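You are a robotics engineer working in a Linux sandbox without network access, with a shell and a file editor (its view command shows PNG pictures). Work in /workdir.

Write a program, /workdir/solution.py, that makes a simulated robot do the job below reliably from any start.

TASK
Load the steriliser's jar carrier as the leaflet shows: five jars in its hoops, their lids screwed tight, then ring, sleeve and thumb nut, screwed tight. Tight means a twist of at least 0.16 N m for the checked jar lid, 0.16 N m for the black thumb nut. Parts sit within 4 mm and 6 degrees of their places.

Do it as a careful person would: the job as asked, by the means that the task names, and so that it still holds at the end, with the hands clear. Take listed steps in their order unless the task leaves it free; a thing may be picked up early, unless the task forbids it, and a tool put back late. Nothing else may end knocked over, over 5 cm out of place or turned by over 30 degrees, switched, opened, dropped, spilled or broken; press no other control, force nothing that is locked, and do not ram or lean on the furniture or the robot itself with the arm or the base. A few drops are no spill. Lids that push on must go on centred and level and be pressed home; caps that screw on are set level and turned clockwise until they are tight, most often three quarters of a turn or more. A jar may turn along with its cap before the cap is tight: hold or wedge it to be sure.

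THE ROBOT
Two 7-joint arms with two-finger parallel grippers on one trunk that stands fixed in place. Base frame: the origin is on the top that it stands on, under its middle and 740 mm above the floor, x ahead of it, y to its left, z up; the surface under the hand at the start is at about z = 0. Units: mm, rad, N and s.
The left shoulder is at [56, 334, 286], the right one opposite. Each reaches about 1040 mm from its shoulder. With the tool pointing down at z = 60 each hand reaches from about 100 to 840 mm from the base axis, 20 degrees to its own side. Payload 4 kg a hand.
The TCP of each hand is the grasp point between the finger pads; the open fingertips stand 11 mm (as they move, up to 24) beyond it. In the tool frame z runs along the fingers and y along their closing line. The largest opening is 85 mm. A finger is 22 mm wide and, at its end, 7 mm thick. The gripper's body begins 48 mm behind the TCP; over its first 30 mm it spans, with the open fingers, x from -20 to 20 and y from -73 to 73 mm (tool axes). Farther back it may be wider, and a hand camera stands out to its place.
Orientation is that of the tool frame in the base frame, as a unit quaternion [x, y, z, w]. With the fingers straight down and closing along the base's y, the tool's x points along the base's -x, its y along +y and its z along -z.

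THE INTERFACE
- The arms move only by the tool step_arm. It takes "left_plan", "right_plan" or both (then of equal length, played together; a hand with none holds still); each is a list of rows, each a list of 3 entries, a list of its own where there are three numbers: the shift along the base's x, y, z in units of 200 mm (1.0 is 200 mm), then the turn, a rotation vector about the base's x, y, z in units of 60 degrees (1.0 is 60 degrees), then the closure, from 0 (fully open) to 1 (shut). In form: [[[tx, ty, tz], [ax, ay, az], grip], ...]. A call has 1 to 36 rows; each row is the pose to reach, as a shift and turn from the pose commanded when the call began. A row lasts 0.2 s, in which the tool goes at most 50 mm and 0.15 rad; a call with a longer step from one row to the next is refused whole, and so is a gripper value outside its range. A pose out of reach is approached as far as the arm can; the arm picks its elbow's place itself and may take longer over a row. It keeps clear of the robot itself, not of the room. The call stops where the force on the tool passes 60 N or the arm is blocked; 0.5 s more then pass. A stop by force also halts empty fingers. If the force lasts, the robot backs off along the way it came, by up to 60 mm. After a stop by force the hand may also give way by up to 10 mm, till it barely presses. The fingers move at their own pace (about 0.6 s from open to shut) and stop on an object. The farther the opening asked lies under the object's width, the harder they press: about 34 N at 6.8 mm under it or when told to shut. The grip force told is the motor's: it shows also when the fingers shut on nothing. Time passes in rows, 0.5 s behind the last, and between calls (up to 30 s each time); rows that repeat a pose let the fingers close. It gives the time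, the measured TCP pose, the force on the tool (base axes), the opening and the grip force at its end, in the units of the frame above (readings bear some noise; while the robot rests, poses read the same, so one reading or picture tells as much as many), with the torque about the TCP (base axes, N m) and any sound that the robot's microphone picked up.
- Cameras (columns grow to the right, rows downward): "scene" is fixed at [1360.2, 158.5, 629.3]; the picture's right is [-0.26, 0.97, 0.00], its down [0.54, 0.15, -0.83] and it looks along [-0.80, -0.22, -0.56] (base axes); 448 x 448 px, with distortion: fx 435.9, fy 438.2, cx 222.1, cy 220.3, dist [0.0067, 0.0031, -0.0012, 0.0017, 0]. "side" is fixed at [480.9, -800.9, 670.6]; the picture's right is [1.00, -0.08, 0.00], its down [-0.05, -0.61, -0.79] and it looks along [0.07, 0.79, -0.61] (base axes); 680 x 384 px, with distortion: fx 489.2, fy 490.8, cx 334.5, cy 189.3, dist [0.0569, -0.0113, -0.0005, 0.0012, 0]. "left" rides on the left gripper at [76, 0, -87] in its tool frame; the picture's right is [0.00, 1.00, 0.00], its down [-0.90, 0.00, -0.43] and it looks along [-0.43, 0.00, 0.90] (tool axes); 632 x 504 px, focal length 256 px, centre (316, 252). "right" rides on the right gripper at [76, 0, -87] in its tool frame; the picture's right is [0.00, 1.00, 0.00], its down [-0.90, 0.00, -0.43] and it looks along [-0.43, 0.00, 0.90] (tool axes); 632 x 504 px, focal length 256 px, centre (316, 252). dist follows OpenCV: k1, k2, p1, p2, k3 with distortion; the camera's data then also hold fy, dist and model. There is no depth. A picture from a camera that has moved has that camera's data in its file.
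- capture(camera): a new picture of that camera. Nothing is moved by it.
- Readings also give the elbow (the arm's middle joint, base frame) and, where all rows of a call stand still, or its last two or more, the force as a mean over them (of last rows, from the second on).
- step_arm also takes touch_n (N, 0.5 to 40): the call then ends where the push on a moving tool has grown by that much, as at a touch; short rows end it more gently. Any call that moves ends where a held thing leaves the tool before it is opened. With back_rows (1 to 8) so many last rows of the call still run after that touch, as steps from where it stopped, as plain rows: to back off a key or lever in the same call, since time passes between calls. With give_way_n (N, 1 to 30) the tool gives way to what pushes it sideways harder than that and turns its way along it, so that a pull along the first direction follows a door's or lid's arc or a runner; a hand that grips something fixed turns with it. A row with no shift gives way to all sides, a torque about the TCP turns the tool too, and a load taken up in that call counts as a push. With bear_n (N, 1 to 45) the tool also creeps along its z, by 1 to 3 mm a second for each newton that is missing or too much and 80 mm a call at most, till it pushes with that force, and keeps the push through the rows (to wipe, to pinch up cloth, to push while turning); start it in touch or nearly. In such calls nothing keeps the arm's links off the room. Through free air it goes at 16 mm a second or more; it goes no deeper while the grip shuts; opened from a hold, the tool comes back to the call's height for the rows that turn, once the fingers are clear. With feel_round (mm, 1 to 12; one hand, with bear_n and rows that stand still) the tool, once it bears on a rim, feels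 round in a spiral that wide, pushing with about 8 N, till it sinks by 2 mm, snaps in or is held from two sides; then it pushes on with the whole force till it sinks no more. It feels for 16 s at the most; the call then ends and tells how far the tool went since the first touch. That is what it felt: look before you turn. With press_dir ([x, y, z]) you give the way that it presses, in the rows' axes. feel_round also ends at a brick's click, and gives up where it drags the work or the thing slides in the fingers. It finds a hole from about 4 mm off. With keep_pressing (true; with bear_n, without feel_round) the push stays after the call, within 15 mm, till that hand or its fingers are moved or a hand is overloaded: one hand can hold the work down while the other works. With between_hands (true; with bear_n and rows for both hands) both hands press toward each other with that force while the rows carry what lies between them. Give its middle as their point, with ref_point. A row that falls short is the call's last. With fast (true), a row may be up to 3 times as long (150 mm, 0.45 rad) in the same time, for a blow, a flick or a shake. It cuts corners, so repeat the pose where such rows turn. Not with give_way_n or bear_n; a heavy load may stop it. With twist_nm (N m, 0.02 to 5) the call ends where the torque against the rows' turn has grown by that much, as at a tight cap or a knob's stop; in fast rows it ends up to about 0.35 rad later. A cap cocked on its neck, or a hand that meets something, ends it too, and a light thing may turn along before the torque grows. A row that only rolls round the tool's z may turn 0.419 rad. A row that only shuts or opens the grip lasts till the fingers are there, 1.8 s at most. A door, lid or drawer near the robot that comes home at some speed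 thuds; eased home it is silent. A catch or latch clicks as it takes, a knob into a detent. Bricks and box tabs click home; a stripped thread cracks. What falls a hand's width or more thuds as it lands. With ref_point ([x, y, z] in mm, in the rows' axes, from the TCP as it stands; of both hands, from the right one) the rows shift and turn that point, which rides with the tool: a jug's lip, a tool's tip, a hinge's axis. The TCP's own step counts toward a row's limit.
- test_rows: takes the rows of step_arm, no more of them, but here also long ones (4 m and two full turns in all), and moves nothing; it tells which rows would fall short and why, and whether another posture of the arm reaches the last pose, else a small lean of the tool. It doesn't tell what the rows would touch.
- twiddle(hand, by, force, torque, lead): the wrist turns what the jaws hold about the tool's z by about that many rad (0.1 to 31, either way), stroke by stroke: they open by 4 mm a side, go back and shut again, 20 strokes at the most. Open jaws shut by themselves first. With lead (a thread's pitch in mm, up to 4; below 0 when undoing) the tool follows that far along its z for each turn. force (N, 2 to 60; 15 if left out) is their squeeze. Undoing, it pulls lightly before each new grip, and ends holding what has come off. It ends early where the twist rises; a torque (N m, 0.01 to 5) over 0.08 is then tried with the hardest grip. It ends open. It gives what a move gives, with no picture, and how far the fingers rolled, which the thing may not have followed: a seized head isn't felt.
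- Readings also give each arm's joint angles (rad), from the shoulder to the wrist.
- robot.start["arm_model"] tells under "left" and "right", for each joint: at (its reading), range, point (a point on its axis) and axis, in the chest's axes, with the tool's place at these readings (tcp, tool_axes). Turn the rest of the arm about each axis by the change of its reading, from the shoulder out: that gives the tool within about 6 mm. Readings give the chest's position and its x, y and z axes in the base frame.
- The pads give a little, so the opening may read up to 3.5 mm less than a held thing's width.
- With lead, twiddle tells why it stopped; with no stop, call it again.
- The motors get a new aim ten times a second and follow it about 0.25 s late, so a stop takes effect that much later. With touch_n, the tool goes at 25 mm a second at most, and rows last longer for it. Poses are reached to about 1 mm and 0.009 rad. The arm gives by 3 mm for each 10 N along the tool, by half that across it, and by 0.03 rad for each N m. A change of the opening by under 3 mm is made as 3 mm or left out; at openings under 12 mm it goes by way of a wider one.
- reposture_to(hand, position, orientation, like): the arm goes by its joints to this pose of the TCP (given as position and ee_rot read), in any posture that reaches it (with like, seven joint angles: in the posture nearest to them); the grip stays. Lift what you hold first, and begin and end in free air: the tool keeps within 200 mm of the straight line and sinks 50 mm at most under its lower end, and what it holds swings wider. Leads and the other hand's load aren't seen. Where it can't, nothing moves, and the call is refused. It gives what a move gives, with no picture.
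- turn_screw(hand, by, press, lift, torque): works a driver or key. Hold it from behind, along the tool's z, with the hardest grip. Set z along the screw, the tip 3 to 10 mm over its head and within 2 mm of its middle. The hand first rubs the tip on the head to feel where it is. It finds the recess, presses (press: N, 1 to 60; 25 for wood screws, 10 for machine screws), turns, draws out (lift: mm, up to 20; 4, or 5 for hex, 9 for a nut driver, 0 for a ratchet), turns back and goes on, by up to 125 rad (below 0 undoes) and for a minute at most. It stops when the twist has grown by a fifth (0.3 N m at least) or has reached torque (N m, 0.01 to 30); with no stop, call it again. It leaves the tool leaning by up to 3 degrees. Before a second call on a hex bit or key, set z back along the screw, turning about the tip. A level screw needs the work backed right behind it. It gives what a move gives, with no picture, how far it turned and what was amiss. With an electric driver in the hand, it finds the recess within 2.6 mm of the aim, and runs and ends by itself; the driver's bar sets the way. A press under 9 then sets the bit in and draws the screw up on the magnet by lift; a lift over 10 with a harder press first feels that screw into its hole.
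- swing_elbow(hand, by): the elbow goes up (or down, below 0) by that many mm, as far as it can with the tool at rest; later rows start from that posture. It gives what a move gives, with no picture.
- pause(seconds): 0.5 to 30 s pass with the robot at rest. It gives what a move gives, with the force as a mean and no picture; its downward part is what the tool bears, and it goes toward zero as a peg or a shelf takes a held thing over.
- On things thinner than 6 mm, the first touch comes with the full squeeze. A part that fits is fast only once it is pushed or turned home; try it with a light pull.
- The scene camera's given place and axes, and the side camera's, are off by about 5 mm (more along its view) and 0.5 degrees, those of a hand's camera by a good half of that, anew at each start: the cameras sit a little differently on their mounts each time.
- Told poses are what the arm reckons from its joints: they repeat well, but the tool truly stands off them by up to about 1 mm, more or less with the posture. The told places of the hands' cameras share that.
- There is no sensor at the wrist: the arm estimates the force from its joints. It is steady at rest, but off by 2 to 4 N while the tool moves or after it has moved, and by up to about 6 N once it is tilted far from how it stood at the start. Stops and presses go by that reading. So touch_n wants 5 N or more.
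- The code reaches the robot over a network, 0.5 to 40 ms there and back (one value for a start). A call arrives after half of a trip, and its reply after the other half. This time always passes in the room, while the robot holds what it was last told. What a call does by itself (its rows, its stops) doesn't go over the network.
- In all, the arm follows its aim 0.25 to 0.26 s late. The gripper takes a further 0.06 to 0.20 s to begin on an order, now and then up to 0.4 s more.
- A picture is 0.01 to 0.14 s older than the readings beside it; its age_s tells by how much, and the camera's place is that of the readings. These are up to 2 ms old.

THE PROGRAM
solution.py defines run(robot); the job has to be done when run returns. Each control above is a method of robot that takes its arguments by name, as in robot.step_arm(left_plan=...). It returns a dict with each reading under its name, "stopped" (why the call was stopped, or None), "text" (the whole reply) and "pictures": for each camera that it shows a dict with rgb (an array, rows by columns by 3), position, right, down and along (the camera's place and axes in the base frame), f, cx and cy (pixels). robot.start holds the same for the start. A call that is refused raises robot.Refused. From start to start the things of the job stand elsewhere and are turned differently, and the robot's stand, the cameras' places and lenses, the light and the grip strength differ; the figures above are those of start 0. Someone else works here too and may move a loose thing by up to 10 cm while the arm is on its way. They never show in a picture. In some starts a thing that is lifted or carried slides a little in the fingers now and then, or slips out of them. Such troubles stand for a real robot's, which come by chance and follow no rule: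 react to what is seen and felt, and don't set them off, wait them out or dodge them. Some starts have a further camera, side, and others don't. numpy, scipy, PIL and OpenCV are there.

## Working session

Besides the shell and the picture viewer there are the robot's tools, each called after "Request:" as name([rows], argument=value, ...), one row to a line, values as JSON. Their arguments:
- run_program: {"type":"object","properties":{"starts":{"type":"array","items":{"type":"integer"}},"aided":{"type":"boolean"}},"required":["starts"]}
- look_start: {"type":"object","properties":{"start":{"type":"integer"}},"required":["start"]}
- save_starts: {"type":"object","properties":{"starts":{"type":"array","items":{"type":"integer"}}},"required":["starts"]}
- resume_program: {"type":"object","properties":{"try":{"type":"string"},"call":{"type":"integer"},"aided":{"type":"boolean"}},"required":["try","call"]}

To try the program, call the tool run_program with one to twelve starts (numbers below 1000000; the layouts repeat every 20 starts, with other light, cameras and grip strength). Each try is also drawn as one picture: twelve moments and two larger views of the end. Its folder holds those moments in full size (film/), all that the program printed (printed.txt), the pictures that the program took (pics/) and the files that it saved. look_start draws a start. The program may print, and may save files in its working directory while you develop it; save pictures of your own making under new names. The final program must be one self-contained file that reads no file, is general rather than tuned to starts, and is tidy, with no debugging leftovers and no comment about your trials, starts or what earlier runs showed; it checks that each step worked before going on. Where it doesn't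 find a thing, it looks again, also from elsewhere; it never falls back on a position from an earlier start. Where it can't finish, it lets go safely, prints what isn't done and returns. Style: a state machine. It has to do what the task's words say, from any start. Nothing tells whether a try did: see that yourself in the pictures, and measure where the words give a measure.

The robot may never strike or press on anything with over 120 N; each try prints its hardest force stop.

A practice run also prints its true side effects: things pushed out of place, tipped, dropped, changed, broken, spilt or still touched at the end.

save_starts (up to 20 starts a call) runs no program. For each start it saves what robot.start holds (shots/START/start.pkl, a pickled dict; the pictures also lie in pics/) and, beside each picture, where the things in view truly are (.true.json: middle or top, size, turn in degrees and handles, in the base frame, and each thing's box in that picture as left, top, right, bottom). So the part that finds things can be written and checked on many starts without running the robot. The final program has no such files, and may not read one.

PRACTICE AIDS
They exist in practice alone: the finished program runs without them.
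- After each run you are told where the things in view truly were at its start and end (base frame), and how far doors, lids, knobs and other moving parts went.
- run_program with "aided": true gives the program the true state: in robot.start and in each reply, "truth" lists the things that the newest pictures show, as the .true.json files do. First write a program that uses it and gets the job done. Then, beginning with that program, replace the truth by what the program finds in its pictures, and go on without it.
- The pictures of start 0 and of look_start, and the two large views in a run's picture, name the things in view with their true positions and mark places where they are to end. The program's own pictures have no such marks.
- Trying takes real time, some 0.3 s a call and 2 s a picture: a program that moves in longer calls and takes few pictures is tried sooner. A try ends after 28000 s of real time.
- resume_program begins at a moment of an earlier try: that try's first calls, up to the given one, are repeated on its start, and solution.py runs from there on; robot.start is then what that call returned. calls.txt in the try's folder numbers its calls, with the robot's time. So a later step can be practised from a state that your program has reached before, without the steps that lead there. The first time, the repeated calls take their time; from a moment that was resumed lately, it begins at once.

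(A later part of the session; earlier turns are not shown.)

Request:
run_program(starts=[80,81,82,83,84,85,86,87,88,89,90,91], aided=true)

```text
start 80: the program ran to its end; ended at 415 s after 193 calls; force stops 0; side effects: st jar1 is still touched; picture: runs/029_start80/film.png
truly, at the start (base frame, mm): jar carrier middle [463.0, -10.0, 92.0], turned 45.0 degrees; small rillettes jar middle [308.0, -126.0, 45.0], turned 91.0 degrees; small rillettes jar middle [258.0, -248.0, 45.0], turned -28.0 degrees; small rillettes jar middle [488.0, -219.0, 45.0], turned 45.0 degrees; small rillettes jar middle [329.0, -309.0, 45.0], turned -168.0 degrees; small rillettes jar middle [357.0, -207.0, 45.0], turned 15.0 degrees; clamping ring middle [567.0, 197.0, 23.0], turned 42.0 degrees; wooden sleeve middle [865.0, 90.0, 20.0], turned 64.0 degrees; checked jar lid middle [555.0, -159.0, 17.0], turned 45.0 degrees; checked jar lid middle [631.0, -111.0, 17.0], turned -144.0 degrees; checked jar lid middle [685.0, 77.0, 17.0], turned -48.0 degrees; checked jar lid middle [761.0, -11.0, 15.0], turned -89.0 degrees; checked jar lid middle [787.0, 316.0, 5.0], turned -33.0 degrees; black thumb nut middle [705.0, 252.0, 11.0], turned -80.0 degrees; leaflet middle [275.0, 186.0, 133.0], turned 42.0 degrees; jar board middle [488.0, -35.0, 13.0], turned 45.0 degrees
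truly, at the end (base frame, mm): jar carrier middle [463.0, -10.0, 92.0], turned 45.0 degrees; small rillettes jar middle [417.0, 37.0, 53.0], turned 61.0 degrees; small rillettes jar middle [306.0, -495.0, 367.0], turned -161.0 degrees; small rillettes jar middle [493.0, 48.0, 53.0], turned -15.0 degrees; small rillettes jar middle [529.0, -20.0, 53.0], turned 117.0 degrees; small rillettes jar middle [405.0, -41.0, 53.0], turned 30.0 degrees; clamping ring middle [567.0, 197.0, 23.0], turned 42.0 degrees; wooden sleeve middle [865.0, 90.0, 20.0], turned 64.0 degrees; checked jar lid middle [555.0, -159.0, 17.0], turned 45.0 degrees; checked jar lid middle [631.0, -111.0, 17.0], turned -144.0 degrees; checked jar lid middle [685.0, 77.0, 17.0], turned -48.0 degrees; checked jar lid middle [761.0, -11.0, 15.0], turned -89.0 degrees; checked jar lid middle [787.0, 316.0, 5.0], turned -33.0 degrees; black thumb nut middle [704.0, 253.0, 11.0], turned -80.0 degrees; cheese dish middle [116.0, 661.0, 140.0], turned -135.0 degrees; spinner lid middle [-76.0, 556.0, 243.0], turned to -0.0 degrees (shut 0.0, open 95.0)
truly, parts that move: spinner lid turns from 0 (shut) to 95 (open) degrees: -0 at the start, -0 to -0 on the way, -0 at the end
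carry: the right hand did not get where it was sent (stopped in row 7 (right hand): the held thing left the tool; the commanded pose is now the measured one)
Not done: 1 jar not fitted, 5 lid not fitted, 1 ring not fitted, 1 sleeve not fitted, 1 nut not fitted

start 81: the program ran to its end; ended at 762 s after 346 calls; force stops 0; side effects: st lid3 on the floor; picture: runs/029_start81/film.png
truly, at the start (base frame, mm): jar carrier middle [534.0, 60.0, 92.0], turned 45.0 degrees; small rillettes jar middle [383.0, -267.0, 45.0], turned 58.0 degrees; small rillettes jar middle [639.0, -74.0, 45.0], turned 135.0 degrees; small rillettes jar middle [583.0, -131.0, 45.0], turned -54.0 degrees; small rillettes jar middle [334.0, -170.0, 45.0], turned 143.0 degrees; small rillettes jar middle [467.0, -120.0, 45.0], turned 45.0 degrees; clamping ring middle [704.0, 181.0, 23.0], turned 45.0 degrees; wooden sleeve middle [923.0, 128.0, 9.0], turned -119.0 degrees; checked jar lid middle [366.0, -83.0, 17.0], turned -168.0 degrees; checked jar lid middle [686.0, -28.0, 17.0], turned 45.0 degrees; checked jar lid middle [762.0, 23.0, 17.0], turned 141.0 degrees; checked jar lid middle [856.0, 80.0, 14.0], turned 140.0 degrees; checked jar lid middle [752.0, 425.0, 5.0], turned -11.0 degrees; black thumb nut middle [857.0, 294.0, 9.0], turned -96.0 degrees; leaflet middle [308.0, 216.0, 133.0], turned 50.0 degrees; jar board middle [559.0, 35.0, 13.0], turned 45.0 degrees
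truly, at the end (base frame, mm): jar carrier middle [349.0, -159.0, 92.0], turned 46.0 degrees; small rillettes jar middle [359.0, -225.0, 53.0], turned -95.0 degrees; small rillettes jar middle [377.0, -101.0, 53.0], turned 132.0 degrees; small rillettes jar middle [290.0, -191.0, 53.0], turned -81.0 degrees; small rillettes jar middle [414.0, -170.0, 53.0], turned -140.0 degrees; small rillettes jar middle [625.0, 282.0, 33.0], turned 124.0 degrees; clamping ring middle [577.0, 5.0, 23.0], turned 47.0 degrees; wooden sleeve middle [923.0, 127.0, 9.0], turned -118.0 degrees; checked jar lid middle [290.0, -191.0, 83.0], turned -41.0 degrees; checked jar lid middle [359.0, -225.0, 83.0], turned 148.0 degrees; checked jar lid middle [640.0, -150.0, 17.0], turned 143.0 degrees; checked jar lid middle [932.0, -116.0, -735.0], turned -93.0 degrees; checked jar lid middle [625.0, 282.0, 65.0], turned 36.0 degrees; black thumb nut middle [857.0, 294.0, 9.0], turned -96.0 degrees; cheese mill middle [249.0, 794.0, 245.0], turned -135.0 degrees; spinner lid middle [-5.0, 627.0, 243.0], turned to -0.0 degrees (shut 0.0, open 95.0)
truly, parts that move: spinner lid turns from 0 (shut) to 95 (open) degrees: -0 at the start, -0 to -0 on the way, -0 at the end
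survey: the carrier is no longer where it was
insert: the lid does not go down in its place
Not done: 1 jar not fitted, 3 lid not fitted, 1 ring not fitted, 1 sleeve not fitted, 1 nut not fitted, lid not tight, lid not tight

start 82: the program ran to its end; ended at 1173 s after 597 calls; force stops 0; side effects: none; picture: runs/029_start82/film.png
truly, at the start (base frame, mm): jar carrier middle [497.0, -46.0, 92.0], turned 91.0 degrees; small rillettes jar middle [501.0, -232.0, 45.0], turned -100.0 degrees; small rillettes jar middle [698.0, -251.0, 45.0], turned -104.0 degrees; small rillettes jar middle [687.0, -343.0, 45.0], turned -146.0 degrees; small rillettes jar middle [541.0, -355.0, 45.0], turned -153.0 degrees; small rillettes jar middle [672.0, -166.0, 45.0], turned -97.0 degrees; clamping ring middle [527.0, 161.0, 23.0], turned 91.0 degrees; wooden sleeve middle [451.0, 264.0, 32.0], turned -75.0 degrees; checked jar lid middle [650.0, -72.0, 17.0], turned -16.0 degrees; checked jar lid middle [665.0, 3.0, 17.0], turned 91.0 degrees; checked jar lid middle [664.0, 88.0, 17.0], turned 91.0 degrees; checked jar lid middle [662.0, 173.0, 17.0], turned 91.0 degrees; checked jar lid middle [685.0, 346.0, 5.0], turned 111.0 degrees; black thumb nut middle [614.0, 359.0, 9.0], turned 176.0 degrees; jar board middle [532.0, -45.0, 13.0], turned 91.0 degrees; leaflet middle [211.0, 17.0, 133.0], turned 82.0 degrees
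truly, at the end (base frame, mm): jar carrier middle [497.0, -46.0, 92.0], turned 91.0 degrees; small rillettes jar middle [431.0, -49.0, 53.0], turned -171.0 degrees; small rillettes jar middle [479.0, -110.0, 53.0], turned 98.0 degrees; small rillettes jar middle [551.0, -84.0, 53.0], turned -170.0 degrees; small rillettes jar middle [549.0, -6.0, 53.0], turned -177.0 degrees; small rillettes jar middle [475.0, 17.0, 53.0], turned -180.0 degrees; clamping ring middle [497.0, -46.0, 99.0], turned 90.0 degrees; wooden sleeve middle [496.0, -46.0, 130.0], turned -74.0 degrees; checked jar lid middle [431.0, -49.0, 83.0], turned 43.0 degrees; checked jar lid middle [475.0, 17.0, 83.0], turned 91.0 degrees; checked jar lid middle [549.0, -6.0, 83.0], turned 92.0 degrees; checked jar lid middle [479.0, -110.0, 83.0], turned 78.0 degrees; checked jar lid middle [551.0, -84.0, 83.0], turned -158.0 degrees; black thumb nut middle [497.0, -46.0, 160.0], turned 135.0 degrees
The carrier is loaded.

start 83: the program ran to its end; ended at 1295 s after 666 calls; force stops 0; side effects: none; picture: runs/029_start83/film.png
truly, at the start (base frame, mm): jar carrier middle [502.0, 23.0, 92.0], turned 44.0 degrees; small rillettes jar middle [412.0, -325.0, 45.0], turned -163.0 degrees; small rillettes jar middle [456.0, -231.0, 45.0], turned 47.0 degrees; small rillettes jar middle [524.0, -186.0, 45.0], turned 44.0 degrees; small rillettes jar middle [339.0, -238.0, 45.0], turned 98.0 degrees; small rillettes jar middle [408.0, -130.0, 45.0], turned -45.0 degrees; clamping ring middle [640.0, 185.0, 23.0], turned 40.0 degrees; wooden sleeve middle [731.0, 328.0, 20.0], turned 69.0 degrees; checked jar lid middle [592.0, -127.0, 17.0], turned 44.0 degrees; checked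 jar lid middle [678.0, -84.0, 17.0], turned -43.0 degrees; checked jar lid middle [714.0, -8.0, 17.0], turned 44.0 degrees; checked jar lid middle [751.0, 75.0, 17.0], turned -10.0 degrees; checked jar lid middle [826.0, 137.0, 17.0], turned 77.0 degrees; black thumb nut middle [857.0, 235.0, 9.0], turned 121.0 degrees; leaflet middle [324.0, 233.0, 133.0], turned 40.0 degrees; jar board middle [527.0, -2.0, 13.0], turned 44.0 degrees
truly, at the end (base frame, mm): jar carrier middle [502.0, 23.0, 92.0], turned 44.0 degrees; small rillettes jar middle [511.0, -42.0, 53.0], turned 98.0 degrees; small rillettes jar middle [442.0, -5.0, 53.0], turned -6.0 degrees; small rillettes jar middle [532.0, 82.0, 53.0], turned -85.0 degrees; small rillettes jar middle [569.0, 12.0, 53.0], turned 86.0 degrees; small rillettes jar middle [456.0, 72.0, 53.0], turned -162.0 degrees; clamping ring middle [503.0, 24.0, 99.0], turned 42.0 degrees; wooden sleeve middle [502.0, 23.0, 130.0], turned 23.0 degrees; checked jar lid middle [442.0, -5.0, 83.0], turned 135.0 degrees; checked jar lid middle [511.0, -42.0, 83.0], turned 32.0 degrees; checked jar lid middle [456.0, 72.0, 83.0], turned 177.0 degrees; checked jar lid middle [532.0, 82.0, 83.0], turned 5.0 degrees; checked jar lid middle [569.0, 12.0, 83.0], turned -165.0 degrees; black thumb nut middle [502.0, 23.0, 160.0], turned 123.0 degrees; cheese mill middle [214.0, 759.0, 245.0], turned -135.0 degrees; cheese dish middle [152.0, 697.0, 140.0], turned -135.0 degrees
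fetch: the nut is no longer where it was
The carrier is loaded.

start 84: the program ran to its end; ended at 772 s after 439 calls; force stops 0; side effects: none; picture: runs/029_start84/film.png
truly, at the start (base frame, mm): jar carrier middle [463.0, -10.0, 92.0], turned 45.0 degrees; small rillettes jar middle [331.0, -325.0, 45.0], turned 69.0 degrees; small rillettes jar middle [413.0, -284.0, 45.0], turned -54.0 degrees; small rillettes jar middle [489.0, -201.0, 45.0], turned 34.0 degrees; small rillettes jar middle [274.0, -228.0, 45.0], turned -51.0 degrees; small rillettes jar middle [281.0, -128.0, 45.0], turned 136.0 degrees; clamping ring middle [633.0, 110.0, 23.0], turned 45.0 degrees; wooden sleeve middle [779.0, 207.0, 20.0], turned 64.0 degrees; checked jar lid middle [555.0, -159.0, 17.0], turned 45.0 degrees; checked jar lid middle [615.0, -99.0, 17.0], turned 45.0 degrees; checked jar lid middle [681.0, -65.0, 17.0], turned -122.0 degrees; checked jar lid middle [752.0, 9.0, 17.0], turned -33.0 degrees; checked jar lid middle [680.0, 308.0, 5.0], turned 138.0 degrees; black thumb nut middle [795.0, 96.0, 21.0], turned 130.0 degrees; jar board middle [488.0, -35.0, 13.0], turned 45.0 degrees; leaflet middle [242.0, 193.0, 133.0], turned 44.0 degrees
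truly, at the end (base frame, mm): jar carrier middle [464.0, -10.0, 92.0], turned 45.0 degrees; small rillettes jar middle [475.0, -74.0, 53.0], turned -40.0 degrees; small rillettes jar middle [493.0, 50.0, 53.0], turned -85.0 degrees; small rillettes jar middle [417.0, 38.0, 53.0], turned -55.0 degrees; small rillettes jar middle [529.0, -19.0, 53.0], turned -116.0 degrees; small rillettes jar middle [405.0, -39.0, 53.0], turned 25.0 degrees; clamping ring middle [634.0, 111.0, 23.0], turned 45.0 degrees; wooden sleeve middle [779.0, 207.0, 20.0], turned 64.0 degrees; checked jar lid middle [405.0, -39.0, 83.0], turned 175.0 degrees; checked jar lid middle [475.0, -74.0, 83.0], turned -170.0 degrees; checked jar lid middle [417.0, 38.0, 83.0], turned 57.0 degrees; checked jar lid middle [529.0, -19.0, 83.0], turned 159.0 degrees; checked jar lid middle [511.0, 16.0, 46.0], turned -139.0 degrees; black thumb nut middle [795.0, 97.0, 21.0], turned 130.0 degrees; cheese mill presser middle [194.0, 725.0, 352.0], slid to -0.0 (shut 0.0, open 38.0); cheese mill lid middle [179.0, 740.0, 383.0], turned to -0.0 degrees (shut 0.0, open 100.0)
truly, parts that move: cheese mill presser slides from 0 (shut) to 38 (open) mm: -0 at the start, -0 to -0 on the way, -0 at the end; cheese mill lid turns from 0 (shut) to 100 (open) degrees: -0 at the start, -0 to -0 on the way, -0 at the end
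Not done: 1 lid not fitted, 1 ring not fitted, 1 sleeve not fitted, 1 nut not fitted, lid not tight, lid not tight, lid not tight, lid not tight

start 85: the program ran to its end; ended at 1292 s after 673 calls; force stops 0; side effects: none; picture: runs/029_start85/film.png
truly, at the start (base frame, mm): jar carrier middle [431.0, -47.0, 92.0], turned 46.0 degrees; small rillettes jar middle [314.0, -392.0, 45.0], turned 50.0 degrees; small rillettes jar middle [398.0, -316.0, 45.0], turned 46.0 degrees; small rillettes jar middle [356.0, -232.0, 45.0], turned 24.0 degrees; small rillettes jar middle [253.0, -162.0, 45.0], turned -73.0 degrees; small rillettes jar middle [246.0, -332.0, 45.0], turned 107.0 degrees; clamping ring middle [600.0, 75.0, 23.0], turned 46.0 degrees; wooden sleeve middle [677.0, 218.0, 20.0], turned 78.0 degrees; checked jar lid middle [554.0, -203.0, 17.0], turned 125.0 degrees; checked jar lid middle [584.0, -134.0, 17.0], turned 46.0 degrees; checked jar lid middle [643.0, -73.0, 17.0], turned 46.0 degrees; checked jar lid middle [703.0, -13.0, 17.0], turned 46.0 degrees; checked jar lid middle [762.0, 48.0, 17.0], turned 46.0 degrees; black thumb nut middle [819.0, 110.0, 9.0], turned 12.0 degrees; leaflet middle [247.0, 192.0, 133.0], turned 52.0 degrees; jar board middle [456.0, -72.0, 13.0], turned 46.0 degrees
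truly, at the end (base frame, mm): jar carrier middle [431.0, -47.0, 92.0], turned 45.0 degrees; small rillettes jar middle [373.0, -77.0, 53.0], turned -104.0 degrees; small rillettes jar middle [461.0, 13.0, 53.0], turned -96.0 degrees; small rillettes jar middle [385.0, 1.0, 53.0], turned -11.0 degrees; small rillettes jar middle [498.0, -56.0, 53.0], turned -122.0 degrees; small rillettes jar middle [443.0, -111.0, 53.0], turned -50.0 degrees; clamping ring middle [431.0, -46.0, 99.0], turned 43.0 degrees; wooden sleeve middle [431.0, -46.0, 130.0], turned 61.0 degrees; checked jar lid middle [443.0, -111.0, 83.0], turned -97.0 degrees; checked jar lid middle [373.0, -77.0, 83.0], turned 51.0 degrees; checked jar lid middle [385.0, 1.0, 83.0], turned -161.0 degrees; checked jar lid middle [498.0, -56.0, 83.0], turned -145.0 degrees; checked jar lid middle [461.0, 13.0, 83.0], turned 65.0 degrees; black thumb nut middle [431.0, -47.0, 160.0], turned 29.0 degrees; cheese mill presser middle [159.0, 690.0, 352.0], slid to -0.0 (shut 0.0, open 38.0); cheese mill lid middle [144.0, 705.0, 383.0], turned to -0.0 degrees (shut 0.0, open 100.0)
truly, parts that move: cheese mill presser slides from 0 (shut) to 38 (open) mm: -0 at the start, -0 to -0 on the way, -0 at the end; cheese mill lid turns from 0 (shut) to 100 (open) degrees: -0 at the start, -0 to -0 on the way, -0 at the end
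fetch: the right fingers did not close on the jar
The carrier is loaded.

start 86: the program ran to its end; ended at 1160 s after 607 calls; force stops 0; side effects: none; picture: runs/029_start86/film.png
truly, at the start (base frame, mm): jar carrier middle [485.0, -130.0, 92.0], turned 90.0 degrees; small rillettes jar middle [676.0, -428.0, 45.0], turned -108.0 degrees; small rillettes jar middle [650.0, -345.0, 45.0], turned 90.0 degrees; small rillettes jar middle [650.0, -260.0, 45.0], turned 90.0 degrees; small rillettes jar middle [571.0, -453.0, 45.0], turned 121.0 degrees; small rillettes jar middle [565.0, -305.0, 45.0], turned 90.0 degrees; clamping ring middle [505.0, 102.0, 23.0], turned 92.0 degrees; wooden sleeve middle [669.0, 261.0, 20.0], turned -5.0 degrees; checked jar lid middle [669.0, -187.0, 17.0], turned 9.0 degrees; checked jar lid middle [480.0, -310.0, 17.0], turned 21.0 degrees; checked jar lid middle [655.0, 0.0, 17.0], turned 90.0 degrees; checked jar lid middle [655.0, 85.0, 17.0], turned 90.0 degrees; checked jar lid middle [562.0, 231.0, 13.0], turned -179.0 degrees; black thumb nut middle [492.0, 247.0, 9.0], turned -13.0 degrees; leaflet middle [185.0, -43.0, 133.0], turned 94.0 degrees; jar board middle [520.0, -130.0, 13.0], turned 90.0 degrees
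truly, at the end (base frame, mm): jar carrier middle [485.0, -130.0, 92.0], turned 90.0 degrees; small rillettes jar middle [539.0, -170.0, 53.0], turned 131.0 degrees; small rillettes jar middle [466.0, -194.0, 53.0], turned -40.0 degrees; small rillettes jar middle [463.0, -68.0, 53.0], turned 5.0 degrees; small rillettes jar middle [538.0, -92.0, 53.0], turned 110.0 degrees; small rillettes jar middle [419.0, -131.0, 53.0], turned 21.0 degrees; clamping ring middle [485.0, -130.0, 99.0], turned 90.0 degrees; wooden sleeve middle [486.0, -131.0, 130.0], turned -3.0 degrees; checked jar lid middle [466.0, -194.0, 83.0], turned 54.0 degrees; checked jar lid middle [419.0, -131.0, 83.0], turned -174.0 degrees; checked jar lid middle [463.0, -68.0, 83.0], turned 179.0 degrees; checked jar lid middle [538.0, -92.0, 83.0], turned 162.0 degrees; checked jar lid middle [539.0, -170.0, 83.0], turned -81.0 degrees; black thumb nut middle [485.0, -130.0, 160.0], turned -11.0 degrees
The carrier is loaded.

start 87: the program ran to its end; ended at 1178 s after 633 calls; force stops 0; side effects: none; picture: runs/029_start87/film.png
truly, at the start (base frame, mm): jar carrier middle [463.0, -10.0, 92.0], turned 45.0 degrees; small rillettes jar middle [343.0, -364.0, 45.0], turned 73.0 degrees; small rillettes jar middle [267.0, -211.0, 45.0], turned 147.0 degrees; small rillettes jar middle [505.0, -215.0, 45.0], turned -145.0 degrees; small rillettes jar middle [312.0, -135.0, 45.0], turned -13.0 degrees; small rillettes jar middle [412.0, -249.0, 45.0], turned -69.0 degrees; clamping ring middle [633.0, 110.0, 23.0], turned 45.0 degrees; wooden sleeve middle [761.0, 223.0, 20.0], turned -63.0 degrees; checked jar lid middle [555.0, -159.0, 17.0], turned 45.0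 degrees; checked jar lid middle [615.0, -99.0, 17.0], turned 45.0 degrees; checked jar lid middle [675.0, -39.0, 17.0], turned 45.0 degrees; checked jar lid middle [528.0, 168.0, 17.0], turned -132.0 degrees; checked jar lid middle [668.0, 248.0, 17.0], turned -156.0 degrees; black thumb nut middle [813.0, 169.0, 9.0], turned 6.0 degrees; leaflet middle [266.0, 196.0, 133.0], turned 44.0 degrees; jar board middle [488.0, -35.0, 13.0], turned 45.0 degrees
truly, at the end (base frame, mm): jar carrier middle [463.0, -10.0, 92.0], turned 45.0 degrees; small rillettes jar middle [530.0, -20.0, 53.0], turned 63.0 degrees; small rillettes jar middle [475.0, -75.0, 53.0], turned 82.0 degrees; small rillettes jar middle [492.0, 47.0, 53.0], turned 72.0 degrees; small rillettes jar middle [416.0, 37.0, 53.0], turned -114.0 degrees; small rillettes jar middle [405.0, -40.0, 53.0], turned -103.0 degrees; clamping ring middle [464.0, -10.0, 99.0], turned 46.0 degrees; wooden sleeve middle [464.0, -11.0, 130.0], turned -47.0 degrees; checked jar lid middle [405.0, -40.0, 83.0], turned 141.0 degrees; checked jar lid middle [475.0, -75.0, 83.0], turned 110.0 degrees; checked jar lid middle [416.0, 37.0, 83.0], turned 163.0 degrees; checked jar lid middle [492.0, 47.0, 83.0], turned -85.0 degrees; checked jar lid middle [530.0, -20.0, 83.0], turned 174.0 degrees; black thumb nut middle [463.0, -10.0, 160.0], turned 8.0 degrees; cheese mill presser middle [194.0, 725.0, 352.0], slid to -0.0 (shut 0.0, open 38.0); cheese mill lid middle [179.0, 740.0, 383.0], turned to -0.0 degrees (shut 0.0, open 100.0)
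truly, parts that move: cheese mill presser slides from 0 (shut) to 38 (open) mm: -0 at the start, -0 to -0 on the way, -0 at the end; cheese mill lid turns from 0 (shut) to 100 (open) degrees: -0 at the start, -0 to -0 on the way, -0 at the end
The carrier is loaded.

start 88: the program ran to its end; ended at 1410 s after 718 calls; force stops 0; side effects: none; picture: runs/029_start88/film.png
truly, at the start (base frame, mm): jar carrier middle [463.0, -10.0, 92.0], turned 45.0 degrees; small rillettes jar middle [245.0, -208.0, 45.0], turned 86.0 degrees; small rillettes jar middle [287.0, -395.0, 27.0], turned -49.0 degrees; small rillettes jar middle [526.0, -233.0, 45.0], turned -131.0 degrees; small rillettes jar middle [270.0, -303.0, 45.0], turned -120.0 degrees; small rillettes jar middle [397.0, -229.0, 45.0], turned -108.0 degrees; clamping ring middle [633.0, 110.0, 23.0], turned 45.0 degrees; wooden sleeve middle [764.0, 256.0, 20.0], turned 96.0 degrees; checked jar lid middle [319.0, -112.0, 17.0], turned -50.0 degrees; checked jar lid middle [615.0, -99.0, 17.0], turned 45.0 degrees; checked jar lid middle [698.0, -50.0, 17.0], turned 36.0 degrees; checked jar lid middle [792.0, 58.0, 17.0], turned -144.0 degrees; checked jar lid middle [821.0, 143.0, 13.0], turned 65.0 degrees; black thumb nut middle [686.0, 245.0, 21.0], turned -14.0 degrees; leaflet middle [323.0, 213.0, 133.0], turned 45.0 degrees; jar board middle [488.0, -35.0, 13.0], turned 45.0 degrees
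truly, at the end (base frame, mm): jar carrier middle [463.0, -10.0, 92.0], turned 45.0 degrees; small rillettes jar middle [404.0, -38.0, 53.0], turned 0.0 degrees; small rillettes jar middle [475.0, -74.0, 53.0], turned 103.0 degrees; small rillettes jar middle [492.0, 50.0, 53.0], turned 93.0 degrees; small rillettes jar middle [529.0, -19.0, 53.0], turned -130.0 degrees; small rillettes jar middle [417.0, 38.0, 53.0], turned 156.0 degrees; clamping ring middle [464.0, -9.0, 99.0], turned 44.0 degrees; wooden sleeve middle [463.0, -9.0, 130.0], turned 98.0 degrees; checked jar lid middle [475.0, -74.0, 83.0], turned 87.0 degrees; checked jar lid middle [404.0, -38.0, 83.0], turned 59.0 degrees; checked jar lid middle [529.0, -19.0, 83.0], turned 80.0 degrees; checked jar lid middle [417.0, 38.0, 83.0], turned 7.0 degrees; checked jar lid middle [492.0, 50.0, 83.0], turned 92.0 degrees; black thumb nut middle [463.0, -10.0, 160.0], turned -43.0 degrees; cheese mill crank middle [178.0, 733.0, 280.0], turned to -0.0 degrees (shut 0.0, open 360.0); cheese mill middle [178.0, 723.0, 245.0], turned -135.0 degrees
truly, parts that move: cheese mill crank turns from 0 (shut) to 360 (open) degrees: -0 at the start, -0 to -0 on the way, -0 at the end
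fetch: the right fingers did not close on the jar
The carrier is loaded.

start 89: the program ran to its end; ended at 1342 s after 694 calls; force stops 0; side effects: none; picture: runs/029_start89/film.png
truly, at the start (base frame, mm): jar carrier middle [506.0, -103.0, 92.0], turned 135.0 degrees; small rillettes jar middle [602.0, -262.0, 45.0], turned 121.0 degrees; small rillettes jar middle [735.0, -173.0, 45.0], turned 48.0 degrees; small rillettes jar middle [796.0, -119.0, 45.0], turned 42.0 degrees; small rillettes jar middle [770.0, -285.0, 45.0], turned -99.0 degrees; small rillettes jar middle [837.0, -195.0, 45.0], turned 89.0 degrees; clamping ring middle [305.0, 64.0, 23.0], turned -131.0 degrees; wooden sleeve middle [250.0, 166.0, 20.0], turned -157.0 degrees; checked jar lid middle [654.0, -11.0, 17.0], turned 135.0 degrees; checked jar lid middle [617.0, 64.0, 17.0], turned 126.0 degrees; checked jar lid middle [567.0, 136.0, 15.0], turned 163.0 degrees; checked jar lid middle [474.0, 170.0, 17.0], turned 135.0 degrees; checked jar lid middle [414.0, 230.0, 17.0], turned 135.0 degrees; black thumb nut middle [354.0, 289.0, 9.0], turned 57.0 degrees; jar board middle [530.0, -78.0, 13.0], turned 135.0 degrees; spinner crank middle [-26.0, -674.0, 282.0], turned to -0.0 degrees (shut 0.0, open 360.0)
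truly, at the end (base frame, mm): jar carrier middle [476.0, -16.0, 92.0], turned 138.0 degrees; small rillettes jar middle [431.0, -65.0, 53.0], turned 21.0 degrees; small rillettes jar middle [509.0, -75.0, 53.0], turned -11.0 degrees; small rillettes jar middle [416.0, 11.0, 53.0], turned 92.0 degrees; small rillettes jar middle [540.0, -2.0, 53.0], turned -141.0 degrees; small rillettes jar middle [482.0, 48.0, 53.0], turned 47.0 degrees; clamping ring middle [475.0, -17.0, 99.0], turned -151.0 degrees; wooden sleeve middle [476.0, -16.0, 130.0], turned -156.0 degrees; checked jar lid middle [431.0, -65.0, 83.0], turned 134.0 degrees; checked jar lid middle [416.0, 11.0, 83.0], turned -86.0 degrees; checked jar lid middle [509.0, -75.0, 83.0], turned 146.0 degrees; checked jar lid middle [482.0, 48.0, 83.0], turned -153.0 degrees; checked jar lid middle [540.0, -2.0, 83.0], turned -153.0 degrees; black thumb nut middle [476.0, -16.0, 160.0], turned 27.0 degrees; spinner crank middle [-26.0, -674.0, 282.0], turned to -0.0 degrees (shut 0.0, open 360.0); leaflet middle [281.0, -245.0, 133.0], turned 135.0 degrees
truly, parts that move: spinner crank turns from 0 (shut) to 360 (open) degrees: -0 at the start, -0 to -0 on the way, -0 at the end
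survey: the carrier is no longer where it was
The carrier is loaded.

start 90: the program ran to its end; ended at 592 s after 286 calls; force stops 1, the hardest at 72 N; side effects: st jar2 is still touched; st lid1 is still touched; picture: runs/029_start90/film.png
truly, at the start (base frame, mm): jar carrier middle [463.0, -10.0, 92.0], turned 45.0 degrees; small rillettes jar middle [394.0, -362.0, 45.0], turned 107.0 degrees; small rillettes jar middle [359.0, -269.0, 45.0], turned 112.0 degrees; small rillettes jar middle [214.0, -329.0, 27.0], turned -44.0 degrees; small rillettes jar middle [294.0, -138.0, 45.0], turned -79.0 degrees; small rillettes jar middle [514.0, -225.0, 45.0], turned 141.0 degrees; clamping ring middle [611.0, 148.0, 23.0], turned -48.0 degrees; wooden sleeve middle [753.0, 236.0, 9.0], turned -46.0 degrees; checked jar lid middle [555.0, -159.0, 17.0], turned 45.0 degrees; checked jar lid middle [615.0, -99.0, 17.0], turned 45.0 degrees; checked jar lid middle [712.0, -62.0, 15.0], turned -47.0 degrees; checked jar lid middle [762.0, 28.0, 17.0], turned 178.0 degrees; checked jar lid middle [839.0, 246.0, 5.0], turned 90.0 degrees; black thumb nut middle [675.0, 261.0, 21.0], turned 63.0 degrees; leaflet middle [286.0, 215.0, 133.0], turned 46.0 degrees; jar board middle [488.0, -35.0, 13.0], turned 45.0 degrees
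truly, at the end (base frame, mm): jar carrier middle [463.0, -10.0, 92.0], turned 45.0 degrees; small rillettes jar middle [529.0, -19.0, 53.0], turned 48.0 degrees; small rillettes jar middle [405.0, -40.0, 53.0], turned 63.0 degrees; small rillettes jar middle [304.0, -497.0, 385.0], turned -10.0 degrees; small rillettes jar middle [417.0, 37.0, 53.0], turned -109.0 degrees; small rillettes jar middle [493.0, 49.0, 53.0], turned 81.0 degrees; clamping ring middle [611.0, 148.0, 23.0], turned -48.0 degrees; wooden sleeve middle [753.0, 236.0, 9.0], turned -46.0 degrees; checked jar lid middle [405.0, -40.0, 83.0], turned 89.0 degrees; checked jar lid middle [303.0, -497.0, 417.0], turned -56.0 degrees; checked jar lid middle [712.0, -62.0, 15.0], turned -47.0 degrees; checked jar lid middle [762.0, 28.0, 17.0], turned 178.0 degrees; checked jar lid middle [839.0, 246.0, 5.0], turned 90.0 degrees; black thumb nut middle [675.0, 261.0, 21.0], turned 63.0 degrees; cheese mill middle [178.0, 723.0, 245.0], turned -135.0 degrees; nutcracker lever middle [324.0, 829.0, 286.0], turned to 0.0 degrees (shut 0.0, open 77.0)
truly, parts that move: nutcracker lever turns from 0 (shut) to 77 (open) degrees: 0 at the start, 0 to 0 on the way, 0 at the end
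insert: the lid does not go down in its place
Not done: 1 jar not fitted, 4 lid not fitted, 1 ring not fitted, 1 sleeve not fitted, 1 nut not fitted, lid not tight

start 91: the program ran to its end; ended at 1385 s after 738 calls; force stops 0; side effects: none; picture: runs/029_start91/film.png
truly, at the start (base frame, mm): jar carrier middle [463.0, -10.0, 92.0], turned 45.0 degrees; small rillettes jar middle [318.0, -216.0, 45.0], turned 142.0 degrees; small rillettes jar middle [250.0, -264.0, 45.0], turned 92.0 degrees; small rillettes jar middle [488.0, -219.0, 45.0], turned 45.0 degrees; small rillettes jar middle [291.0, -131.0, 45.0], turned 130.0 degrees; small rillettes jar middle [410.0, -294.0, 45.0], turned 120.0 degrees; clamping ring middle [633.0, 110.0, 23.0], turned 45.0 degrees; wooden sleeve middle [745.0, 246.0, 20.0], turned 137.0 degrees; checked jar lid middle [555.0, -159.0, 17.0], turned 45.0 degrees; checked jar lid middle [615.0, -99.0, 17.0], turned 45.0 degrees; checked jar lid middle [736.0, -42.0, 14.0], turned 147.0 degrees; checked jar lid middle [780.0, 32.0, 17.0], turned 135.0 degrees; checked jar lid middle [716.0, 315.0, 5.0], turned 135.0 degrees; black thumb nut middle [817.0, 140.0, 11.0], turned 85.0 degrees; leaflet middle [252.0, 195.0, 133.0], turned 43.0 degrees; jar board middle [488.0, -35.0, 13.0], turned 45.0 degrees
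truly, at the end (base frame, mm): jar carrier middle [463.0, -10.0, 92.0], turned 45.0 degrees; small rillettes jar middle [491.0, 49.0, 53.0], turned 12.0 degrees; small rillettes jar middle [529.0, -19.0, 53.0], turned 55.0 degrees; small rillettes jar middle [404.0, -39.0, 53.0], turned -35.0 degrees; small rillettes jar middle [415.0, 37.0, 53.0], turned 15.0 degrees; small rillettes jar middle [473.0, -75.0, 53.0], turned -24.0 degrees; clamping ring middle [464.0, -9.0, 99.0], turned 45.0 degrees; wooden sleeve middle [462.0, -9.0, 130.0], turned 137.0 degrees; checked jar lid middle [404.0, -39.0, 83.0], turned 33.0 degrees; checked jar lid middle [473.0, -75.0, 83.0], turned 105.0 degrees; checked jar lid middle [415.0, 37.0, 83.0], turned -140.0 degrees; checked jar lid middle [529.0, -19.0, 83.0], turned -147.0 degrees; checked jar lid middle [491.0, 49.0, 83.0], turned 149.0 degrees; black thumb nut middle [463.0, -10.0, 160.0], turned 110.0 degrees; cheese mill middle [178.0, 723.0, 245.0], turned -135.0 degrees; nutcracker lever middle [324.0, 829.0, 286.0], turned to 0.0 degrees (shut 0.0, open 77.0)
truly, parts that move: nutcracker lever turns from 0 (shut) to 77 (open) degrees: 0 at the start, 0 to 0 on the way, 0 at the end
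fetch: the jar is no longer where it was
The carrier is loaded.
```

```bash
cd /workdir; cp -rl runs/029_* v/data/; cat > dev/tr.sh <<'E'
#!/bin/bash
# tr.sh run_dir regex before after [nth]
f=/workdir/runs/$1/log.txt; grep -v "match_holes\|measure_fitted\|capture" $f > /tmp/f.txt; n=$(grep -n -E "$2" /tmp/f.txt | sed -n "${5:-1}p" | cut -d: -f1); echo "== $1"
sed -n "$((n-$3)),$((n+$4))p" /tmp/f.txt | sed 's/the force on the tool changed by.*/touch/; s/  */ /g; s/stopped in row/S/; s/twist_nm/tw/; s/touch_n/tn/; s/step //; s/; the commanded.*//' | cut -d' ' -f3- | cut -c1-${W:-170}
E
chmod +x dev/tr.sh; dev/tr.sh 029_start80 TROUBLE 9 14;  dev/tr.sh 029_start90 TROUBLE 14 22
```

```text
== 029_start80
#130 repo r t234 [356.5 -283.5 179.9] yaw 180 tilt 0.2 Fz -0.2 Tz -0.12 w 75.7 0.0 
search_parts jar at (357.5, -237.5, 45.0), tilted 0 deg v0.71 err[-0.5 -0.5 0.0] tilt0
#132 r t235 [356.6 -236.9 124.7] yaw -180 tilt 0.0 Fz 1.9 Tz 0.01 w 75.7 0.1 
search_parts jar at (357.4, -237.5, 45.0), tilted 0 deg v0.69 err[-0.6 -0.5 0.0] tilt0
#134 r t236 [356.9 -237.4 95.9] yaw -180 tilt 0.2 Fz 0.4 Tz -0.11 w 75.7 0.0 
#135 r t238 [357.4 -237.6 70.3] yaw -180 tilt 0.1 Fz 1.6 Tz -0.03 w 75.7 0.1 tn=10 
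#136 r t240 [357.6 -237.4 70.2] yaw -180 tilt 0.1 Fz 1.5 Tz -0.02 w 53.4 40.7 tw=2 
STATE carry 
#138 r t241 [449.8 -142.7 115.2] yaw 146 tilt 0.2 Fz -0.8 Tz -0.12 w 47.2 5.7 S 7 (right hand): the held thing left the tool
TROUBLE carry the right hand did not get where it was sent (S 7 (right hand): the held thing left the tool
STATE recover 
STATE survey 
#139 repo r t243 [424.8 -101.2 239.7] yaw -180 tilt 0.1 Fz -4.1 Tz -0.17 w 47.2 5.7 
#141 r t244 [424.0 -185.4 239.6] yaw 180 tilt 0.4 Fz -1.3 Tz -0.23 w 47.2 5.6 
#143 repo r t246 [476.8 -363.3 319.4] yaw 158 tilt 7.8 Fz -2.1 Tz -0.06 w 47.2 5.3 
#145 repo r t253 [564.9 -249.2 319.3] yaw 43 tilt 9.9 Fz -2.5 Tz -0.11 w 47.2 5.3 
#147 repo r t255 [506.8 -81.9 319.3] yaw 88 tilt 0.3 Fz -0.6 Tz -0.02 w 47.2 5.7 
#149 repo r t259 [299.5 -500.1 409.2] yaw 35 tilt 0.1 Fz -0.7 Tz -0.13 w 47.2 5.5 DQ 0.16 
#150 repo l t265 [419.4 298.0 319.8] yaw 178 tilt 7.9 Fz -1.1 Tz 0.01 w 85.0 0.0 
#152 repo l t273 [675.1 244.0 319.7] yaw -37 tilt 11.8 Fz -2.8 Tz 0.03 w 85.0 0.1 
#154 repo l t277 [571.1 131.6 319.6] yaw -112 tilt 0.1 Fz -1.4 Tz 0.13 w 85.0 0.0 
#156 repo l t282 [497.7 -43.7 214.5] yaw -100 tilt 0.3 Fz -0.9 Tz 0.09 w 85.0 0.1 
#158 l t283 [414.6 -28.6 214.6] yaw -100 tilt 0.0 Fz -0.7 Tz 0.08 w 85.0 0.0 
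search_parts ring at (566.3, 195.4, 23.0), tilted 0 deg v0.51 
== 029_start90
#212 r t350 [615.3 -98.0 89.4] yaw 135 tilt 0.1 Fz -0.3 Tz 0.13 w 66.0 0.1 
search_parts lid at (615.8, -98.3, 17.2), tilted 0 deg v0.59 err[0.8 0.7 -0.2] tilt0
#214 r t352 [615.4 -98.6 60.8] yaw 135 tilt 0.2 Fz -0.7 Tz 0.04 w 66.0 0.2 
#215 r t353 [615.5 -98.3 33.9] yaw 135 tilt 0.3 Fz -0.7 Tz 0.16 w 66.0 0.0 tn=10 
#216 r t355 [615.8 -98.6 34.3] yaw 135 tilt 0.2 Fz -0.2 Tz 0.16 w 52.4 23.6 tw=2 
STATE carry 
#218 r t358 [475.3 -75.3 121.2] yaw 135 tilt 0.2 Fz 0.1 Tz 0.12 w 52.4 23.8 
STATE insert 
measure_held lid at (475.2, -75.1, 104.1), tilted 0 deg v0.78 d[0.0 0.0 0.0] err[0.2 -0.1 0.1] tilt0
#220 r t359 [475.1 -75.2 120.7] yaw 135 tilt 0.1 Fz 0.2 Tz 0.12 w 52.4 24.1 
#221 r t360 [475.5 -74.8 106.8] yaw 135 tilt 0.2 Fz 0.0 Tz 0.02 w 52.4 24.0 tn=6 S 5 (right hand): touch
#222 r t377 [474.3 -78.3 99.7] yaw 136 tilt 1.0 Fz 7.3 Tz 0.04 w 52.4 23.5 bear_n=8 feel_round=4 the right tool went since the first touch: [-1.2, -3.0, -5.0]
#223 r t378 [476.3 -79.4 92.6] yaw 136 tilt 1.0 Fz 10.4 Tz 0.17 w 52.4 23.1 tn=6 
#224 r t379 [476.2 -82.3 115.2] yaw 136 tilt 1.1 Fz -3.4 Tz 0.01 w 52.0 22.5 tw=2 
TROUBLE insert the lid does not go down in its place 
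STATE recover 
#225 r t382 [619.5 -100.9 79.8] yaw 136 tilt 0.2 Fz 38.2 Tz 0.1 w 52.4 23.8 Fxy [-11.4 -7.9]
#226 paus r t383 [619.7 -100.9 79.8] yaw 136 tilt 0.1 Fz 34.1 Tz 0.13 w 52.4 24.2 seconds=1.0 Fxy [-6.6 -4.2]
#227 r t384 [620.5 -100.6 80.3] yaw 136 tilt 0.6 Fz 5.1 Tz 0.14 w 52.0 20.1 stops so far: 1, the hardest at 72 N S 3 (right hand): the force on the tool passed its limit 
#228 r t387 [480.8 -189.3 65.8] yaw 136 tilt 2.1 Fz 16.9 Tz 0.05 w 71.5 18.1 Fxy [9.3 3.1] stops so far: 1, the hardest at 72 N
#229 paus r t389 [479.0 -190.7 62.3] yaw 136 tilt 1.6 Fz 16.5 Tz 0.12 w 74.4 16.8 seconds=1.0 Fxy [7.9 1.7] stops so far: 1, the hardest at 72 N
STATE survey 
#230 repo r t391 [503.0 -147.5 240.6] yaw 120 tilt 0.3 Fz -2.9 Tz -0.02 w 53.5 21.6 stops so far: 1, the hardest at 72 N
#232 r t392 [430.2 -190.5 240.4] yaw 120 tilt 0.3 Fz -2.2 Tz 0.01 w 53.5 21.8 stops so far: 1, the hardest at 72 N
#234 repo r t397 [428.5 -272.5 319.5] yaw -163 tilt 8.0 Fz -3.6 Tz -0.08 w 53.5 21.5 stops so far: 1, the hardest at 72 N
#236 repo r t404 [567.6 -287.6 319.8] yaw 62 tilt 9.8 Fz -0.8 Tz 0.01 w 53.5 21.8 stops so far: 1, the hardest at 72 N
#238 repo r t406 [515.7 -88.5 319.5] yaw 91 tilt 0.3 Fz -2.1 Tz 0.09 w 53.5 22.0 stops so far: 1, the hardest at 72 N
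#240 repo r t410 [299.3 -499.6 409.9] yaw 35 tilt 0.2 Fz -3.5 Tz 0.08 w 53.5 22.0 DQ 0.16 stops so far: 1, the hardest at 72 N
#241 repo l t417 [489.3 237.5 320.1] yaw 151 tilt 7.9 Fz 2.4 Tz -0.02 w 85.2 0.0 stops so far: 1, the hardest at 72 N
#243 repo l t426 [665.6 297.4 319.6] yaw -30 tilt 11.8 Fz 2.6 Tz 0.04 w 85.2 0.0 stops so far: 1, the hardest at 72 N
#245 repo l t428 [615.0 140.1 319.9] yaw -75 tilt 0.2 Fz 0.2 Tz 0.14 w 85.2 0.1 stops so far: 1, the hardest at 72 N
#247 repo l t433 [500.5 -41.5 215.3] yaw -100 tilt 0.2 Fz 1.3 Tz -0.02 w 85.2 0.1 stops so far: 1, the hardest at 72 N
#249 l t434 [417.5 -26.4 214.5] yaw -100 tilt 0.2 Fz 1.3 Tz -0.01 w 85.2 0.1 stops so far: 1, the hardest at 72 N
search_parts ring at (610.9, 148.7, 23.0), tilted 0 deg v0.63 
search_parts no jar
search_parts lid at (761.5, 27.6, 17.2), tilted 0 deg v0.63 | lid at (711.9, -62.2, 14.6), tilted 22 deg v0.51 | lid at (838.5, 245.8, 5.2), tilted 0 deg v0.38 
search_parts nut at (675.0, 261.2, 20.5), tilted 0 deg v0.50 
```

```bash
cd /workdir; dev/tr.sh 029_start81 TROUBLE 6 1 1; dev/tr.sh 029_start81 TROUBLE 8 9 2; grep -n "STATE\|TROUBLE" runs/029_start81/log.txt | grep -v "choose\|carry\|inspect\|insert $" | cut -c1-150 | tail -22; python3 - <<'E'
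import json
R=json.load(open('/workdir/runs/029_start81/rec.json')); last=None
for i,r in enumerate(R):
    c=[t for t in r['truth'] if t['k']=='carrier']
    if c and (last is None or abs(c[0]['centre'][0]-last[0])+abs(c[0]['centre'][1]-last[1])>3): last=c[0]['centre']; print(i,r['n'],r['state'],last,c[0]['yaw'])
E
```

```text
== 029_start81
#17 repo l t60 [494.1 138.7 389.7] yaw -104 tilt 2.8 Fz -0.9 Tz -0.06 w 85.2 0.0 
#18 repo l t62 [550.8 101.7 390.1] yaw -112 tilt 22.6 Fz -0.7 Tz -0.06 w 85.2 0.1 
#19 repo l t64 [560.1 90.0 319.6] yaw -90 tilt 0.2 Fz -0.1 Tz 0.02 w 85.2 0.0 
#21 repo l t78 [519.1 54.8 215.2] yaw 31 tilt 0.2 Fz -0.5 Tz -0.01 w 85.2 0.0 
#23 repo l t85 [527.9 69.4 215.0] yaw 151 tilt 0.2 Fz -0.9 Tz 0.06 w 85.2 0.0 
#25 repo l t91 [536.0 115.1 215.1] yaw -89 tilt 0.2 Fz -1.2 Tz -0.06 w 85.2 0.1 
TROUBLE survey the carrier is no longer where it was 
STATE recover 
== 029_start81
#275 l t516 [423.1 71.8 119.1] yaw -30 tilt 0.4 Fz -3.2 Tz -0.04 w 52.4 27.6 
STATE insert 
measure_held lid at (423.0, 71.8, 102.4), tilted 0 deg v0.63 d[0.0 0.0 0.0] err[-0.0 -0.2 0.4] tilt0
#277 l t517 [423.5 72.6 119.3] yaw -30 tilt 0.4 Fz -3.2 Tz -0.03 w 52.4 27.4 
#278 l t518 [423.6 72.4 106.4] yaw -30 tilt 0.2 Fz -1.7 Tz 0.04 w 52.4 27.3 tn=6 S 5 (left hand): touch
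#279 l t536 [426.3 72.2 98.4] yaw -30 tilt 0.2 Fz 8.1 Tz 0.06 w 52.0 26.4 bear_n=8 feel_round=4 the left tool went since the first touch: [1.9, -0.1, -3.8]
#280 l t536 [427.2 71.7 91.9] yaw -30 tilt 0.4 Fz 12.3 Tz 0.0 w 52.0 25.5 tn=6 
#281 l t537 [425.3 71.8 115.8] yaw -30 tilt 0.0 Fz -3.7 Tz -0.04 w 52.0 25.6 tw=2 
TROUBLE insert the lid does not go down in its place 
STATE recover 
#282 l t543 [755.8 418.0 65.7] yaw -31 tilt 1.7 Fz 26.8 Tz 0.05 w 53.6 26.5 Fxy [-4.5 -6.1]
#283 paus l t544 [755.9 418.1 65.6] yaw -31 tilt 1.9 Fz 28.4 Tz 0.07 w 53.6 26.7 seconds=1.0 Fxy [-5.0 -6.0]
#284 l t546 [690.5 353.5 49.7] yaw -29 tilt 4.4 Fz 19.4 Tz 0.06 w 53.2 26.5 Fxy [15.4 19.7]
#285 paus l t548 [690.4 353.4 49.7] yaw -29 tilt 4.4 Fz 19.7 Tz 0.06 w 53.2 26.5 seconds=1.0 Fxy [15.3 19.5]
#286 l t551 [603.0 203.2 50.2] yaw -29 tilt 7.1 Fz 1.6 Tz -0.05 w 53.2 26.7 heard: thud, thud stops so far: 1 S 10 (left hand): the arm was blocked
#287 l t553 [630.5 279.3 52.1] yaw -29 tilt 0.6 Fz -3.1 Tz 0.16 w 53.2 26.6 stops so far: 1
STATE set_down 
#288 l t554 [630.6 278.6 48.3] yaw -29 tilt 0.6 Fz -2.4 Tz 0.19 w 53.2 25.9 tn=6 stops so far: 1 S 4 (left hand): touch
3:    2 STATE survey 
77:   91 TROUBLE survey the carrier is no longer where it was 
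78:   91 STATE recover 
79:   91 STATE survey 
211:  223 STATE fetch right jar at (467.1, -122.2, 45.0), tilted 0 deg -> jar at (425.8, 72.8, 53.4), tilted 0 deg slot 2 lean 0
254:  259 STATE fetch right jar at (637.3, -74.5, 45.0), tilted 0 deg -> jar at (502.9, 82.6, 53.4), tilted 0 deg slot 1 lean 0
297:  293 STATE fetch right jar at (583.5, -133.1, 45.0), tilted 0 deg -> jar at (412.2, -3.9, 53.4), tilted 0 deg slot 3 lean 0
340:  332 STATE fetch right jar at (334.4, -171.2, 45.0), tilted 0 deg -> jar at (536.7, 12.2, 53.4), tilted 0 deg slot 0 lean 0
386:  380 STATE fetch right jar at (381.9, -267.4, 45.0), tilted 0 deg -> jar at (480.3, -40.9, 53.4), tilted 0 deg slot 4 lean 0
433:  421 STATE fetch right lid at (365.9, -83.9, 17.2), tilted 0 deg -> lid at (412.2, -4.9, 85.5), tilted 0 deg slot 3 lean 0
456:  514 STATE screw_lid 
507:  614 STATE fetch right lid at (683.6, -28.3, 17.2), tilted 0 deg -> lid at (482.2, -39.3, 85.5), tilted 0 deg slot 4 lean 0
536:  717 STATE screw_lid 
606:  821 STATE fetch left lid at (750.7, 424.4, 5.2), tilted 0 deg -> lid at (423.5, 72.5, 85.5), tilted 0 deg slot 2 lean 0
634:  916 TROUBLE insert the lid does not go down in its place 
635:  916 STATE recover 
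642:  963 STATE set_down 
646:  967 STATE survey 
831: 1063 STATE survey 
969: 1147 STATE survey 
1107: 1217 STATE leave 
0 7 survey [534.0, 60.0, 92.0] 45.0
6 22 survey [471.0, 26.0, 92.0] 44.0
73 292 survey [349.0, -159.0, 92.0] 46.0
```

```bash
cd /workdir; grep -n "STATE\|TROUBLE" runs/029_start84/log.txt | grep -v "choose\|carry\|inspect" | cut -c1-150 | tail -16; cat > dev/ins2.py <<'E'
import re,sys,glob
kind=sys.argv[1]
for f in sorted(glob.glob('/workdir/runs/%s*/log.txt'%sys.argv[2])):
    L=[l for l in open(f)]; out=[]
    for i,l in enumerate(L):
        if 'measure_held '+kind in l:
            m=re.search(r'v([\d.-]+) d(\[.*?\]) (?:err(\[.*?\]))?',l); zs=[]
            for k in L[i+1:]:
                if 'STATE' in k or 'TROUBLE' in k: break
                z=re.search(r'\[\S+ \S+ (\S+)\] yaw',k)
                if z and ('touch_n' in k or 'feel' in k): zs.append(('F' if 'feel' in k else '' if 'stopped' in k else 'N')+z.group(1))
            out.append('%s%s %s'%(m.group(1)[1:],'' if m.group(2)=='[0.0 0.0 0.0]' else ' SLID'+m.group(2)+'e'+str(m.group(3)),','.join(zs)))
    print(f.split('/')[-2][-3:],' | '.join(out))
E
python3 dev/ins2.py lid 029
```

```text
449:  547 STATE screw_lid 
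498:  646 STATE fetch right lid at (681.8, -64.3, 17.2), tilted 0 deg -> lid at (418.4, 37.1, 85.5), tilted 0 deg slot 2 lean 0
513:  670 STATE insert 
521:  742 STATE screw_lid 
590:  848 STATE fetch left lid at (680.0, 307.7, 5.2), tilted 0 deg -> lid at (493.9, 49.1, 85.5), tilted 0 deg slot 1 lean 0
605:  870 STATE insert 
639:  887 STATE survey 
782:  947 STATE fetch left lid at (753.8, 11.0, 17.2), tilted 0 deg -> lid at (639.7, -38.7, 17.3), tilted 0 deg slot None lean 15
796:  970 STATE set_down 
803:  984 STATE fetch right lid at (640.3, -39.3, 17.2), tilted 0 deg -> lid at (529.6, -18.6, 85.5), tilted 0 deg slot 0 lean 0
817: 1011 STATE insert 
828: 1018 STATE screw_lid 
876: 1115 STATE survey 
1017: 1161 STATE survey 
1158: 1212 STATE survey 
1299: 1267 STATE leave 
t80 
t81 .64 106.0,F99.5,98.5 | .77 106.1,F101.9,100.5 | .63 106.4,F98.4,N91.9
t82 .81 106.0,F101.5,101.7 | .66 103.7 | .74 104.9,F98.4,97.2 | .66 102.4 | .77 102.4
t83 .58 108.3,F101.9,101.4 | .81 103.4 | .81 103.1 | .55 102.5 | .54 102.2
t84 .66 102.4 | .80 106.5,F101.8,101.0 | .76 104.8,F101.6,101.1 | .55 SLID[-2.6 0.4 3.6]e[0.1 -2.9 -3.8] 104.9 | .78 103.8
t85 .78 105.5,F103.4,102.3 | .76 102.2 | .74 102.3 | .73 102.1 | .73 102.8
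t86 .76 102.2 | .69 103.4 | .59 102.4 | .77 102.9 | .73 103.1
t87 .62 102.4 | .76 102.8 | .60 102.6 | .74 102.9 | .58 102.6
t88 .61 104.7,F102.3,100.6 | .79 103.0 | .60 108.3,F100.7,100.2 | .80 107.3,F100.7,98.8 | .61 102.7
t89 .53 102.1 | .76 103.3 | .63 101.8 | .77 102.8 | .73 102.9
t90 .57 103.0 | .78 106.8,F99.7,N92.6
t91 .67 101.0 | .81 102.2 | .70 102.4 | .80 102.5 | .76 102.7
```

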